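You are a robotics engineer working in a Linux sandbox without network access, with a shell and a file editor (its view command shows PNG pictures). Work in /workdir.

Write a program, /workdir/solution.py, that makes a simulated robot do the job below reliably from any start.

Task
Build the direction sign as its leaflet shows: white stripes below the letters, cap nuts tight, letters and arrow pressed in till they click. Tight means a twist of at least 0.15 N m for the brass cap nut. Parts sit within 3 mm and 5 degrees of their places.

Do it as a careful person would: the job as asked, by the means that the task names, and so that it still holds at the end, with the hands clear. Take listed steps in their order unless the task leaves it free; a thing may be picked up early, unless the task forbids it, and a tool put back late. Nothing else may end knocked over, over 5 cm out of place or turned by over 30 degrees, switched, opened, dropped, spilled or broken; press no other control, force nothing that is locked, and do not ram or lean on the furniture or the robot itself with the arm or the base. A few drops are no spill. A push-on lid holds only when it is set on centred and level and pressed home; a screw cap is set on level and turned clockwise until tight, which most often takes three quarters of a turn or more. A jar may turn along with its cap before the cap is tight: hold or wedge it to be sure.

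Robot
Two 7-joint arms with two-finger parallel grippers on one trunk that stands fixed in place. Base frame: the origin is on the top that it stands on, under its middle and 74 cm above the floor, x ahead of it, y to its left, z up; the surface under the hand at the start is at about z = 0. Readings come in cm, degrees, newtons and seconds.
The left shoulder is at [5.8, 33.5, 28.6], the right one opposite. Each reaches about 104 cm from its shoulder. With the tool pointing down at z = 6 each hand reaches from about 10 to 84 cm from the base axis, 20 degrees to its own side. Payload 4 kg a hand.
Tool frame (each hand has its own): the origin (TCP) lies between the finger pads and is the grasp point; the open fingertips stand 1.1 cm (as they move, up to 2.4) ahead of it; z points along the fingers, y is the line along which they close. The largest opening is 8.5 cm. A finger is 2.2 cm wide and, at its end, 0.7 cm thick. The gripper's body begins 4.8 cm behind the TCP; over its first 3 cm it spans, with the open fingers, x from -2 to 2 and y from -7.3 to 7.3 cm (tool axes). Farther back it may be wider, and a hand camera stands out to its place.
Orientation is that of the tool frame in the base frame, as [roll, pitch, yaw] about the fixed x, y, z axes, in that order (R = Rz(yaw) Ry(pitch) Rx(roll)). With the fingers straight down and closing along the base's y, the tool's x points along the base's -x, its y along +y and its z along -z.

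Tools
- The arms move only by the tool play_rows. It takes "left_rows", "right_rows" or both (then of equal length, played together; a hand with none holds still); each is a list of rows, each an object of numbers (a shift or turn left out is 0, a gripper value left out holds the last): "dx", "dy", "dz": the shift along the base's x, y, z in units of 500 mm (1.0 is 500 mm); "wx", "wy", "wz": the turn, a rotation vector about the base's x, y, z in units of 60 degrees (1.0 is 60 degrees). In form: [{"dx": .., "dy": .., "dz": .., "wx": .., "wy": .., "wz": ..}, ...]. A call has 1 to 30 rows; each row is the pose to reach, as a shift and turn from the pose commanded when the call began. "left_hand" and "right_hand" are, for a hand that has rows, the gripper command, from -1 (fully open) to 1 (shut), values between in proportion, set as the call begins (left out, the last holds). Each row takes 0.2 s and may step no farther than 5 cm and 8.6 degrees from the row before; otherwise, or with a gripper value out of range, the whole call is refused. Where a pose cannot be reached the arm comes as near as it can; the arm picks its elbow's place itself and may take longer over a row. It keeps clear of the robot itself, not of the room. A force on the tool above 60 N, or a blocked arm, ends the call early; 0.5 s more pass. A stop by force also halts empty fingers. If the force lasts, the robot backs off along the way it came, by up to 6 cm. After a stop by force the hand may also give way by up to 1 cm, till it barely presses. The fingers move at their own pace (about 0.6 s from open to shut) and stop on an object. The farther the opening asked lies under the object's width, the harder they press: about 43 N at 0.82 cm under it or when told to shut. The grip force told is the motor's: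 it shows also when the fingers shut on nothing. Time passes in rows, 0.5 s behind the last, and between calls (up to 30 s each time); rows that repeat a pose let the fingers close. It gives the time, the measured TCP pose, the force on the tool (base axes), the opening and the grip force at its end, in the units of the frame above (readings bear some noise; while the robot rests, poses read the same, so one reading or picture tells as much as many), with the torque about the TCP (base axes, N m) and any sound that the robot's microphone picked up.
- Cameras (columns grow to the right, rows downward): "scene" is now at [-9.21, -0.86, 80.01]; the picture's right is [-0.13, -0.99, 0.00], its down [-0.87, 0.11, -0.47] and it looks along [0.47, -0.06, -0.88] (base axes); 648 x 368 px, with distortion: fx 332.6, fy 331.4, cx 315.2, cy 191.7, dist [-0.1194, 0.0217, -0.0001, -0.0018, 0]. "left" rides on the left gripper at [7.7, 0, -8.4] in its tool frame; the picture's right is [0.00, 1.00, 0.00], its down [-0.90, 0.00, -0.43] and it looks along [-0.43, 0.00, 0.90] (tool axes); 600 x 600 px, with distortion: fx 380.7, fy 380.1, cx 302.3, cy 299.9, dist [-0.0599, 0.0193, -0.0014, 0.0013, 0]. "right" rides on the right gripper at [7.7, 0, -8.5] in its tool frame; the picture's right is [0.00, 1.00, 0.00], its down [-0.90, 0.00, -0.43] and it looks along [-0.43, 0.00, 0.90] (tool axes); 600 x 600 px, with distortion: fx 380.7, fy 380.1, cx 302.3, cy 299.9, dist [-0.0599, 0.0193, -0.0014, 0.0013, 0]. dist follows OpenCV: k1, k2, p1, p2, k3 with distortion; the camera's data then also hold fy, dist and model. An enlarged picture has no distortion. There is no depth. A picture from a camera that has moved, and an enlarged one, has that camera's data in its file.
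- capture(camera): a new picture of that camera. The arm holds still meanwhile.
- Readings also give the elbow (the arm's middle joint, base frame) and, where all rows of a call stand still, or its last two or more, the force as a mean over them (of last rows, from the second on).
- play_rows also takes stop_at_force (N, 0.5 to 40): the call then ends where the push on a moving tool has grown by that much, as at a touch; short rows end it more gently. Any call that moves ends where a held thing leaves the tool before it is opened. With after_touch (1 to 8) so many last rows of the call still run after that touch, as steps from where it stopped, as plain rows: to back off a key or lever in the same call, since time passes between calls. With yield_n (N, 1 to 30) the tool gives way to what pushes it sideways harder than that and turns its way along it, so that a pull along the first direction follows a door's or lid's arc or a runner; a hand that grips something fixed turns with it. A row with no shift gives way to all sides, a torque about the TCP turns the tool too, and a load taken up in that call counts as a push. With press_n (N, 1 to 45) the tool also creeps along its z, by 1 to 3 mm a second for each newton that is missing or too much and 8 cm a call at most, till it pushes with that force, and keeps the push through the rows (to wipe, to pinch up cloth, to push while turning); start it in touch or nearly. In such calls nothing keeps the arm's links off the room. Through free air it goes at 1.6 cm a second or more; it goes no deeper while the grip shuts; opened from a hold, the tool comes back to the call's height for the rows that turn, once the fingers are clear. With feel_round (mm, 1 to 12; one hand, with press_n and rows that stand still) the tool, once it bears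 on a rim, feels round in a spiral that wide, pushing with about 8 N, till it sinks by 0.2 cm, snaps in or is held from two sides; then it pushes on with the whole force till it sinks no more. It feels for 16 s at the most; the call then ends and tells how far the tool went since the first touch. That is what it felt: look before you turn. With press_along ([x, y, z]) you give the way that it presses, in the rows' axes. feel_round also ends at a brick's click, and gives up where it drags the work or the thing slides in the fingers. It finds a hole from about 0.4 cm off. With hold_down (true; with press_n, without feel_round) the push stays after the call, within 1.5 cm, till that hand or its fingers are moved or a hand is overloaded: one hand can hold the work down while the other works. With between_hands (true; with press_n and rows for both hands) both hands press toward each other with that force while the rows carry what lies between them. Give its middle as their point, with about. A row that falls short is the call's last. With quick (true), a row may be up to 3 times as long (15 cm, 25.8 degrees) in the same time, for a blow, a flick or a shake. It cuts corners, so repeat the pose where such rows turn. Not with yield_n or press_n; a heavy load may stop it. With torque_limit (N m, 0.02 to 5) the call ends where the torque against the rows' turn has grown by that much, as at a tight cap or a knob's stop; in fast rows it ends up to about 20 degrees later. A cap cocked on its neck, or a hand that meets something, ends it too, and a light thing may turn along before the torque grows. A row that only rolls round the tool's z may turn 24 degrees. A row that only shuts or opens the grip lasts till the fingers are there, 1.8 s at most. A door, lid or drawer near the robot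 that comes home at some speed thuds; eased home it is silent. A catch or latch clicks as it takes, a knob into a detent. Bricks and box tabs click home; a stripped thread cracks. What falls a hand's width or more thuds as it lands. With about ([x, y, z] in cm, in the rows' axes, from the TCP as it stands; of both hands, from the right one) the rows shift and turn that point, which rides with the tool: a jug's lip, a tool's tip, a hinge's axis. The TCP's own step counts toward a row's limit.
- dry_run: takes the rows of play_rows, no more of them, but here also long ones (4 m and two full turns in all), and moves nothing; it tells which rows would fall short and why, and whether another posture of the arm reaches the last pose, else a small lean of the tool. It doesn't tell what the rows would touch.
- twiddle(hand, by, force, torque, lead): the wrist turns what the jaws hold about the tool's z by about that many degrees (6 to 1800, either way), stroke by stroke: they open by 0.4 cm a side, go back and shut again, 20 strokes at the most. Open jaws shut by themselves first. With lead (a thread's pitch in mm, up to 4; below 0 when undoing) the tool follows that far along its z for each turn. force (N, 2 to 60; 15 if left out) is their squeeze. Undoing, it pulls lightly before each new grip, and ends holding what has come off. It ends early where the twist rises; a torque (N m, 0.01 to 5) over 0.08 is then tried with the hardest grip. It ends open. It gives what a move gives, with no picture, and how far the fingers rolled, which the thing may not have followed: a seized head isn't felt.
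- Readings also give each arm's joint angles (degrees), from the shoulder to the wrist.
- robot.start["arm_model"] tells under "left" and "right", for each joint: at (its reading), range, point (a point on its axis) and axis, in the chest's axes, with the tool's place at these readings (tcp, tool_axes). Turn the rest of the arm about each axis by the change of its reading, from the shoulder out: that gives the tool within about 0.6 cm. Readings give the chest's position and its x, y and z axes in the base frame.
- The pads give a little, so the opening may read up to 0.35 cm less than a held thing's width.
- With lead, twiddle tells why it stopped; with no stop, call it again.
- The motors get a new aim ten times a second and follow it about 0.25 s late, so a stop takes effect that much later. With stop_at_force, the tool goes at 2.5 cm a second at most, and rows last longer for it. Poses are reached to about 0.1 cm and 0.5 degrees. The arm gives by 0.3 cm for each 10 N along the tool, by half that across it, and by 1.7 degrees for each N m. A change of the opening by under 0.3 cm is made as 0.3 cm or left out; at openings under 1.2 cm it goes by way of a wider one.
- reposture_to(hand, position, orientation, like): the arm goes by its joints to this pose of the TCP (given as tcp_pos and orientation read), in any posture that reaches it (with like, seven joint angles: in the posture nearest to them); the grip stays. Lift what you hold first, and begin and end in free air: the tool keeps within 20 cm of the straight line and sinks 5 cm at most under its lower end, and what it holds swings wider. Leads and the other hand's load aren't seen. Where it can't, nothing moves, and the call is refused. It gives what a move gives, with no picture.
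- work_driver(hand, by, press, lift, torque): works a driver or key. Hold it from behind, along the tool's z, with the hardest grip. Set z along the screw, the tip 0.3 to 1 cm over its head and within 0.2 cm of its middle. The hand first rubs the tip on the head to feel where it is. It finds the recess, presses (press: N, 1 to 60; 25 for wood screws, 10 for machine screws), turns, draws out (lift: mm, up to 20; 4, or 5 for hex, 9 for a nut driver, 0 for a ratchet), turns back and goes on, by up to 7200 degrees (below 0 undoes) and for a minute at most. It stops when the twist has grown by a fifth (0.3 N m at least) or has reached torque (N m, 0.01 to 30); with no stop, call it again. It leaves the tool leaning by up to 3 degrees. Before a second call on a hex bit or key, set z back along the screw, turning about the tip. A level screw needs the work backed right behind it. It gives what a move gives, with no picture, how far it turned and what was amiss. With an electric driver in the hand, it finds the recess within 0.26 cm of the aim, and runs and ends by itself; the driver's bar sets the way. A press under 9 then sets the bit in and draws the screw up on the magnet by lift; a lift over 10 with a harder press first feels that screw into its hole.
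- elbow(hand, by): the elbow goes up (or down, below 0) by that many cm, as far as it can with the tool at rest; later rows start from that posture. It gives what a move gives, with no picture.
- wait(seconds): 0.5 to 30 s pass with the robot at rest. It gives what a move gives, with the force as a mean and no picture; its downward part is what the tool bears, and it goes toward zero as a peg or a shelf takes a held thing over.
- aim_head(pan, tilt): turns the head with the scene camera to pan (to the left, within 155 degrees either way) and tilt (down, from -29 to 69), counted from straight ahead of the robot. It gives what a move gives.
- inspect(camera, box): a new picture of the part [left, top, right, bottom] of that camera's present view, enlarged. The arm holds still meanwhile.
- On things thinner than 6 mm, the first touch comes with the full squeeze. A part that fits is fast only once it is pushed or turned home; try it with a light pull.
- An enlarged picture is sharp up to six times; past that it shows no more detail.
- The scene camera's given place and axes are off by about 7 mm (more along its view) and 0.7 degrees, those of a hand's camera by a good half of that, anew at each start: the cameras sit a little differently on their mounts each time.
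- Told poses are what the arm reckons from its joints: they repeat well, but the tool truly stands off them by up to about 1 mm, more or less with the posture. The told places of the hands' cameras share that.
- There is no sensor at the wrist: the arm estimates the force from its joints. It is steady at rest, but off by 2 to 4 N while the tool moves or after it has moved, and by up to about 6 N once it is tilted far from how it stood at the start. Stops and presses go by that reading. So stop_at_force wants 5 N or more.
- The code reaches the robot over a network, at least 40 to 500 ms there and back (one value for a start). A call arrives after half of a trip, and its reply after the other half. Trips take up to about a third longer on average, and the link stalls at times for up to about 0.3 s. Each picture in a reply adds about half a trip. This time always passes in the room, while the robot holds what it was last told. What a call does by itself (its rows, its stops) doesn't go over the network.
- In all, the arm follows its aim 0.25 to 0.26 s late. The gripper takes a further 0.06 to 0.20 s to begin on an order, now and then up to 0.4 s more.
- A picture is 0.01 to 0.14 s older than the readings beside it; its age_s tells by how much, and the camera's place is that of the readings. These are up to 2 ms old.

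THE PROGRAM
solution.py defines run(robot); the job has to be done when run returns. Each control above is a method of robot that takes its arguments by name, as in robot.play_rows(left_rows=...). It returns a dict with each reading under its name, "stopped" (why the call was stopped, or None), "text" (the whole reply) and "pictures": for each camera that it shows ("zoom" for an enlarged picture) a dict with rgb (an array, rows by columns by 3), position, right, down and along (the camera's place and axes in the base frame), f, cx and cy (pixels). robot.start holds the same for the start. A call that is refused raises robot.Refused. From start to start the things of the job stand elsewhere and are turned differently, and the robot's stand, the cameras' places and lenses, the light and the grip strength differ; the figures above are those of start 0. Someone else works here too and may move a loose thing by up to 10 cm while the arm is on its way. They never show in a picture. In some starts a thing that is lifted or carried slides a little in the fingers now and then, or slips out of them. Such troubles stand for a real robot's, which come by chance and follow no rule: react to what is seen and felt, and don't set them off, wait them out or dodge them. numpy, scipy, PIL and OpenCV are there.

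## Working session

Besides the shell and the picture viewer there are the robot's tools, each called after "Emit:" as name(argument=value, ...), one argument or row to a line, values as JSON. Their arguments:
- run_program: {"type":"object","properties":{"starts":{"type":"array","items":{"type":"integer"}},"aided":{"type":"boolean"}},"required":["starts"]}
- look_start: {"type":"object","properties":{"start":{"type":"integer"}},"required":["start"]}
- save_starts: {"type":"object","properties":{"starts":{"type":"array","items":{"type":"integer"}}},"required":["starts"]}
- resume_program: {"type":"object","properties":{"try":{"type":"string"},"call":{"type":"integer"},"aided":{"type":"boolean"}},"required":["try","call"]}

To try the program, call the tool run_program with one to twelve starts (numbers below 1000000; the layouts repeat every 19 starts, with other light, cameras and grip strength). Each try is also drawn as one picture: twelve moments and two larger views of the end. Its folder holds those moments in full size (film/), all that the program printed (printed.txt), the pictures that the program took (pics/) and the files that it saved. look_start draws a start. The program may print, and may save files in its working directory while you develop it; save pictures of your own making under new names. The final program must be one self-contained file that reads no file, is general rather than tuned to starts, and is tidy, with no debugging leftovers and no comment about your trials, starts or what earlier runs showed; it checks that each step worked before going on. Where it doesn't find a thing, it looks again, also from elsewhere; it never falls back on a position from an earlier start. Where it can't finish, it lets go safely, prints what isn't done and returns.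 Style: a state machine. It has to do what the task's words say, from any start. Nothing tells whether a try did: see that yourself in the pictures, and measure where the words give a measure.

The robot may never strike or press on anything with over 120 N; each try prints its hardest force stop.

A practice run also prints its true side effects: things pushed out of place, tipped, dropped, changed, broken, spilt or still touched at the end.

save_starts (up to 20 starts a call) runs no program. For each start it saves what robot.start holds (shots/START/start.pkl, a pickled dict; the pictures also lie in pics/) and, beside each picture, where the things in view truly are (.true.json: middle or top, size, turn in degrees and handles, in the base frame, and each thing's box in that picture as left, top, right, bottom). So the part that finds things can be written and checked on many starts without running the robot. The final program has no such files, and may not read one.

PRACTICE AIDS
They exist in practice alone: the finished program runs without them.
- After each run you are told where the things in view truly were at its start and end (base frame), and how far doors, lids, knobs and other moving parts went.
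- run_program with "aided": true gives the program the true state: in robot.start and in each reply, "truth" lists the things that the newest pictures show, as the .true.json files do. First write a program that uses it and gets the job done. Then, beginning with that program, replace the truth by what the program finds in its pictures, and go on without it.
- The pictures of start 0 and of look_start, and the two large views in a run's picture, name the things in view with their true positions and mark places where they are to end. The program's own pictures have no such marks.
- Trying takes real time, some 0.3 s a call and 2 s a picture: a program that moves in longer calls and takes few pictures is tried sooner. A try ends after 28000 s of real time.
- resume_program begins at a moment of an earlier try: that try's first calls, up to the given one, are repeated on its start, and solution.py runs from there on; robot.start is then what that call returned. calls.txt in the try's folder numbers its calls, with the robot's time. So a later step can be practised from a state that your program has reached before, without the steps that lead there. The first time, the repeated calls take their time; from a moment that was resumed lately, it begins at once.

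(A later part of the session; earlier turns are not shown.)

View /workdir/view/a.png

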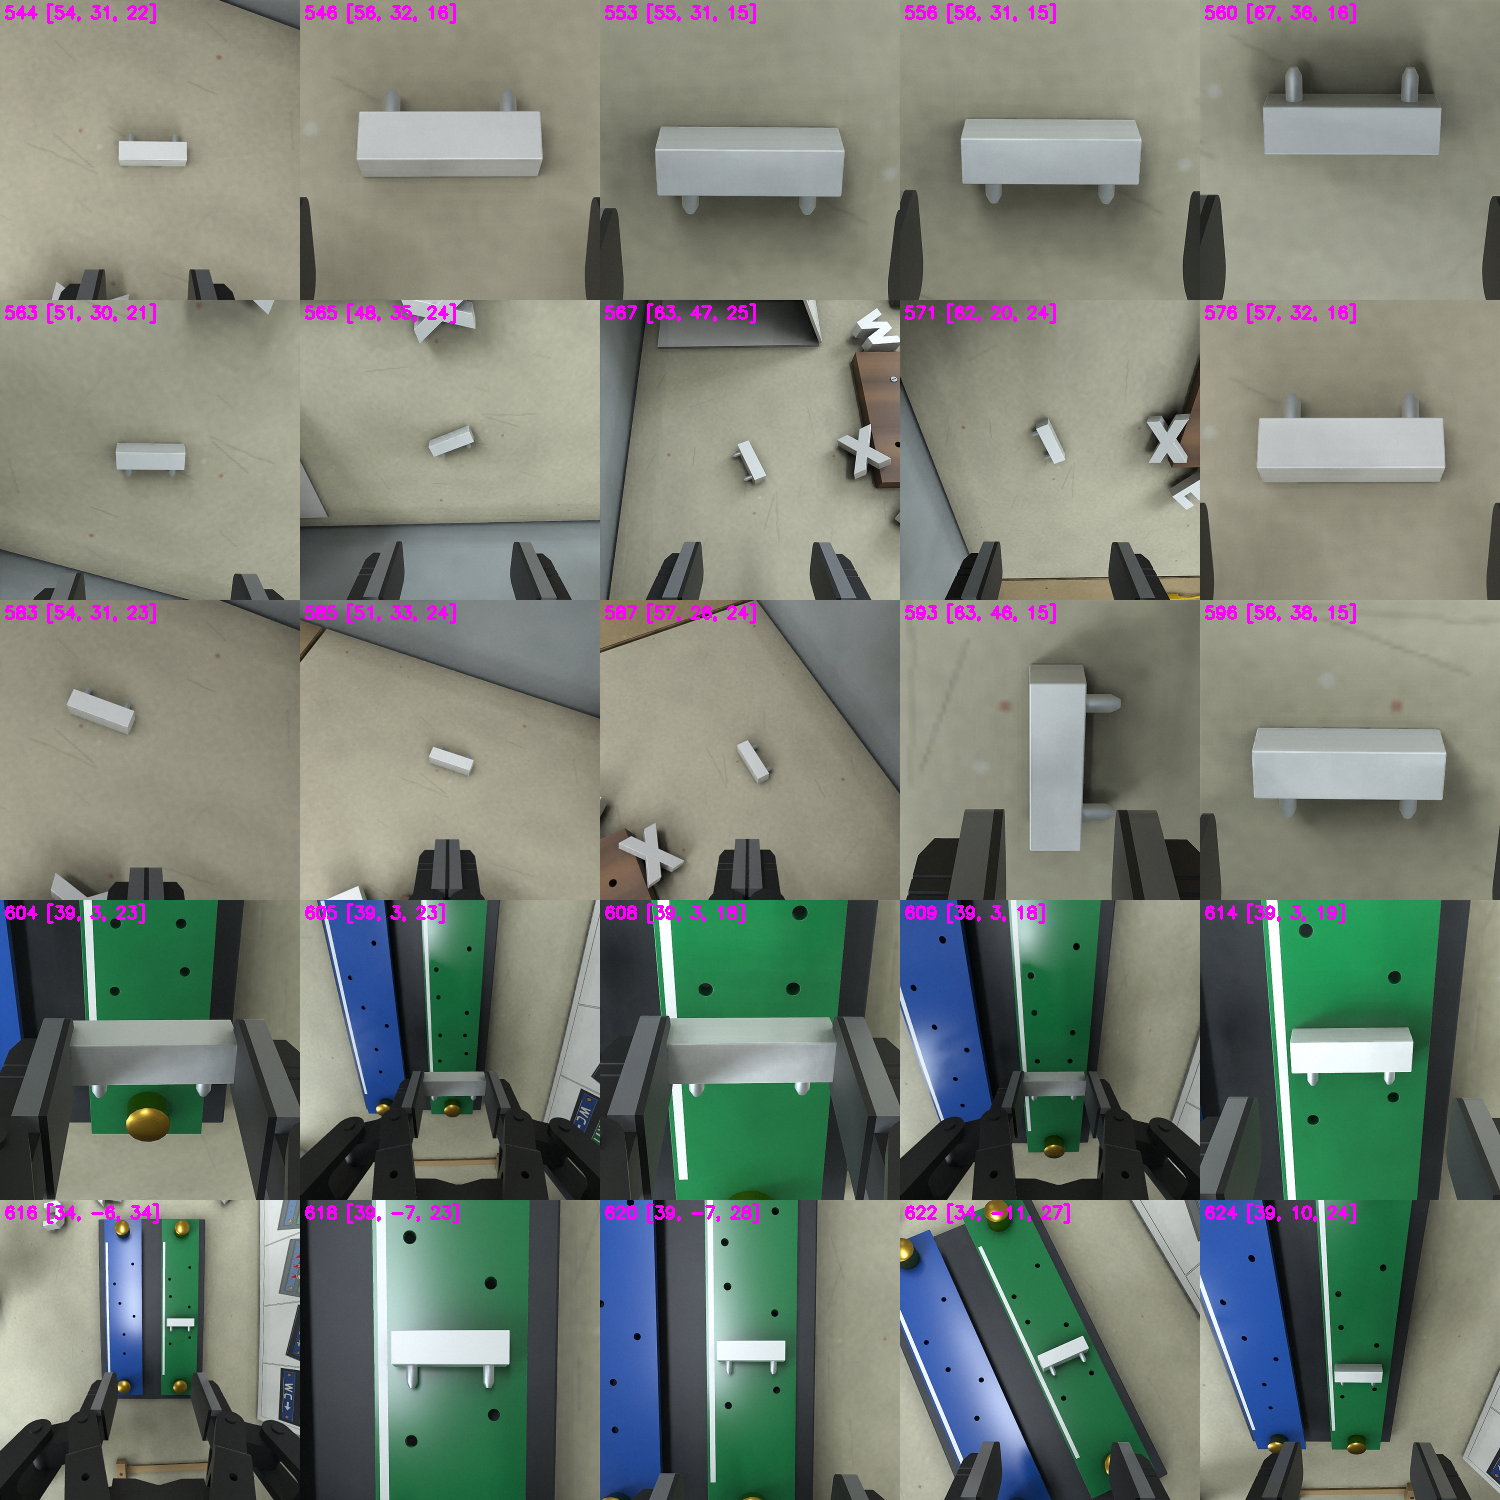

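```bash
cd /workdir && grep -nE "ORDER|'I'|\"I\"" solution.py | head -20; C=5 S=300 dev/P 033_start128 625-668
```

```text
343:                         borderMode=cv2.BORDER_REPLICATE)
902:    "I": ("green", 2.1, [(0, -1.4), (0, 1.4)], rectangle(1.2, 4.2)),
1106:ORDER = ("barrel", "green", "blue", "nut", "I", "E", "X", "T", "W", "C", "arrow")
1128:    return 0.4 if kind == "I" else 0.15 if kind in LETTERS else 0.0
1150:    if kind in ("X", "I"):
1171:    return (90, 180, 270) if kind == "I" else (180,)
1176:    return kind in LETTERS and kind != "I" and abs(frame[2, 2]) < 0.7
1215:    usual = [abs(down[0]) > 0.9 if kind == "I" else down[2] < -0.9 for down in downs]
1216:    upright = np.array([1.0, 0, 0]) if kind == "I" else -UP
1277:        return [kind for kind in ORDER if self.free_seats(kind)]
1390:    if kind == "I":
1514:        best, rest = None, resting(self.part.shape, (1, 0, 0) if self.part.kind == "I" else -UP)
1657:        if kind in KIT and kind not in ("barrel", "I") and self.part.frame[2, 2] < 0.5:
1696:        _, score, _, pixel = cv2.minMaxLoc(cv2.filter2D(signed, -1, kernel, borderType=cv2.BORDER_CONSTANT))
1754:        _, score, _, pixel = cv2.minMaxLoc(cv2.filter2D(signed, -1, kernel, borderType=cv2.BORDER_CONSTANT))
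1866:        window = cv2.copyMakeBorder(window, *[24] * 4, cv2.BORDER_CONSTANT, value=-1)
1951:    if kind not in LETTERS or kind == "I" or abs(frame[:3, 2] @ up) < 0.7:
1967:    if kind != "I":
2507:        self.tries = dict.fromkeys(ORDER, 0)
2551:        self.transfer, final = self.planner().plan(goals, kind == "nut", 0.57 * (kind == "I"))
222 222 [627, 629, 631, 632, 633, 634, 635, 636, 637, 638, 639, 640, 641, 642, 645, 647, 649, 651, 654, 656, 658, 664, 665, 668]
```

View /workdir/view/a.png

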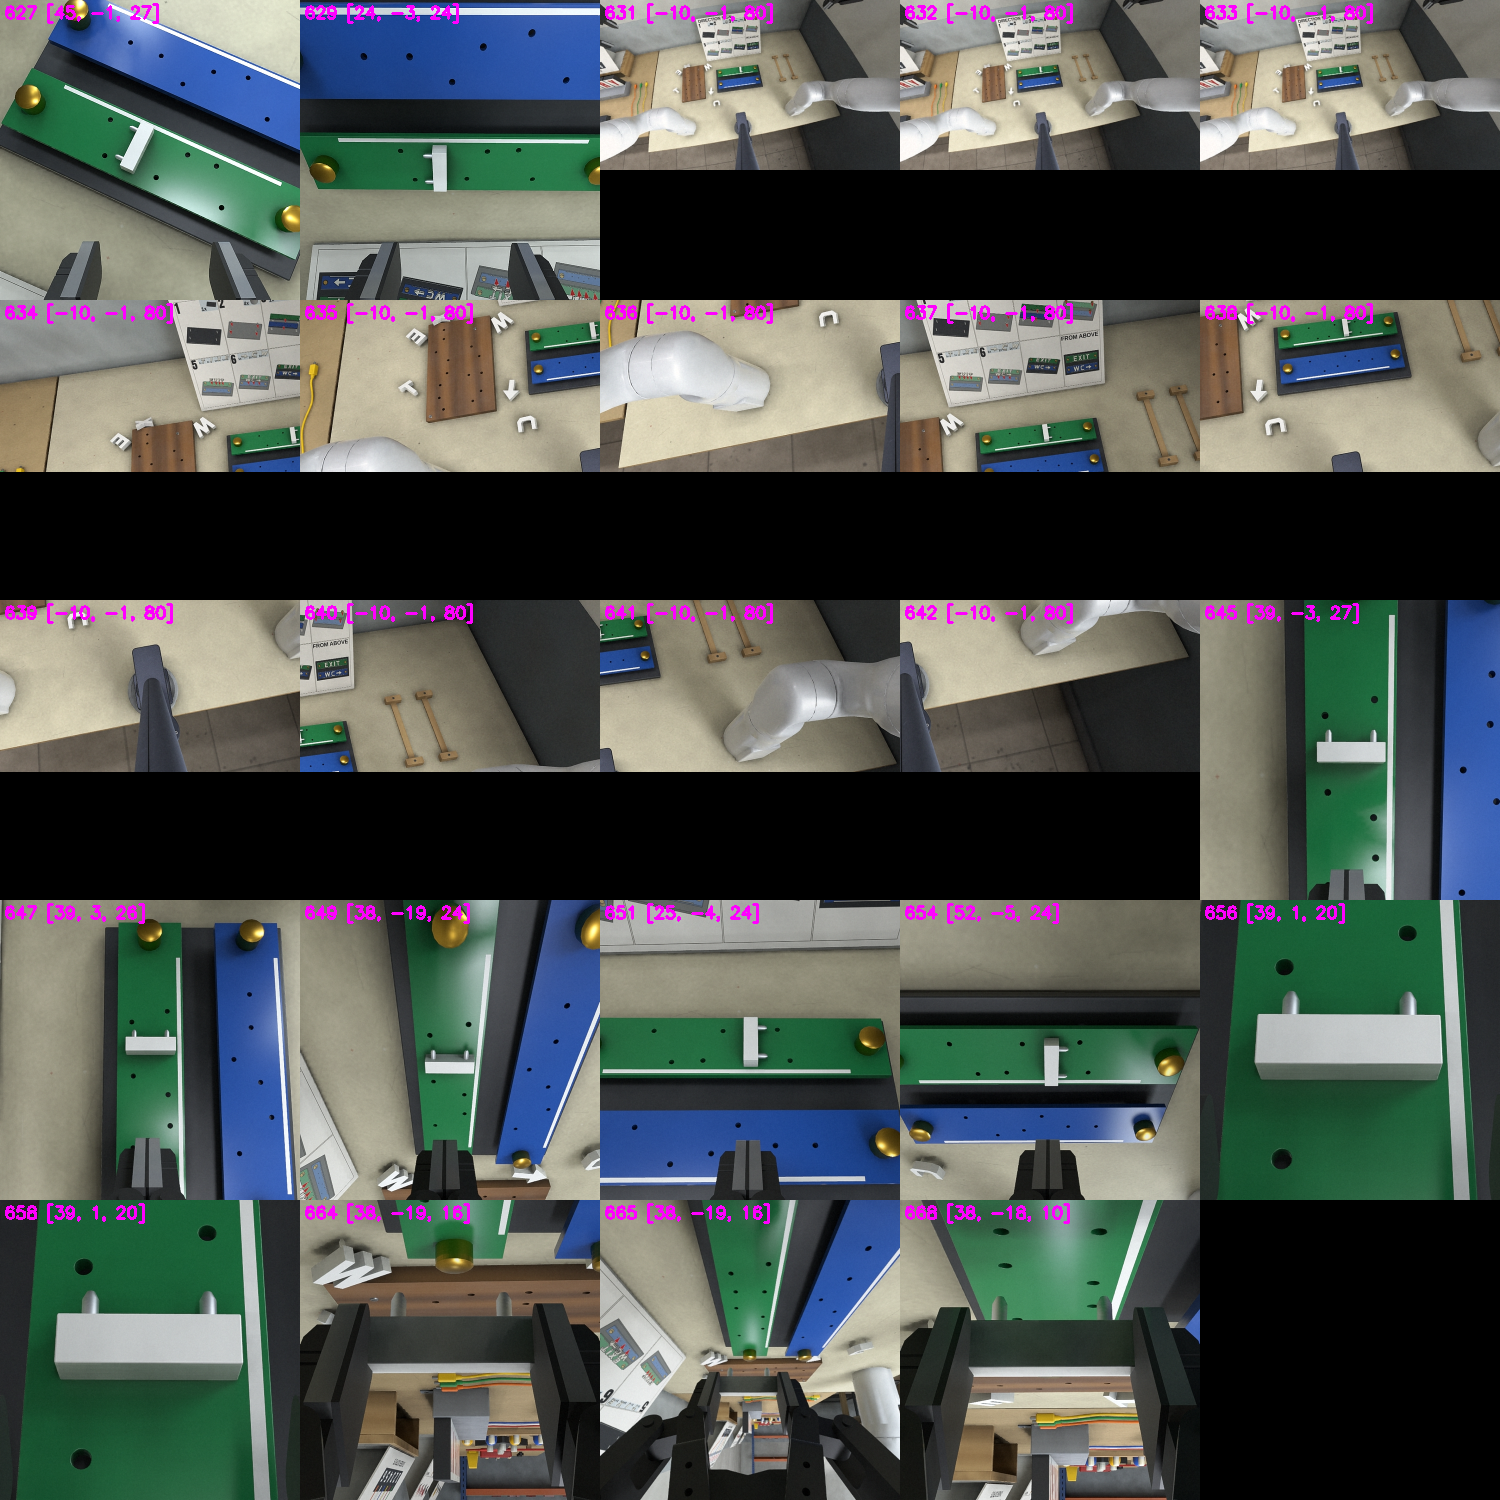

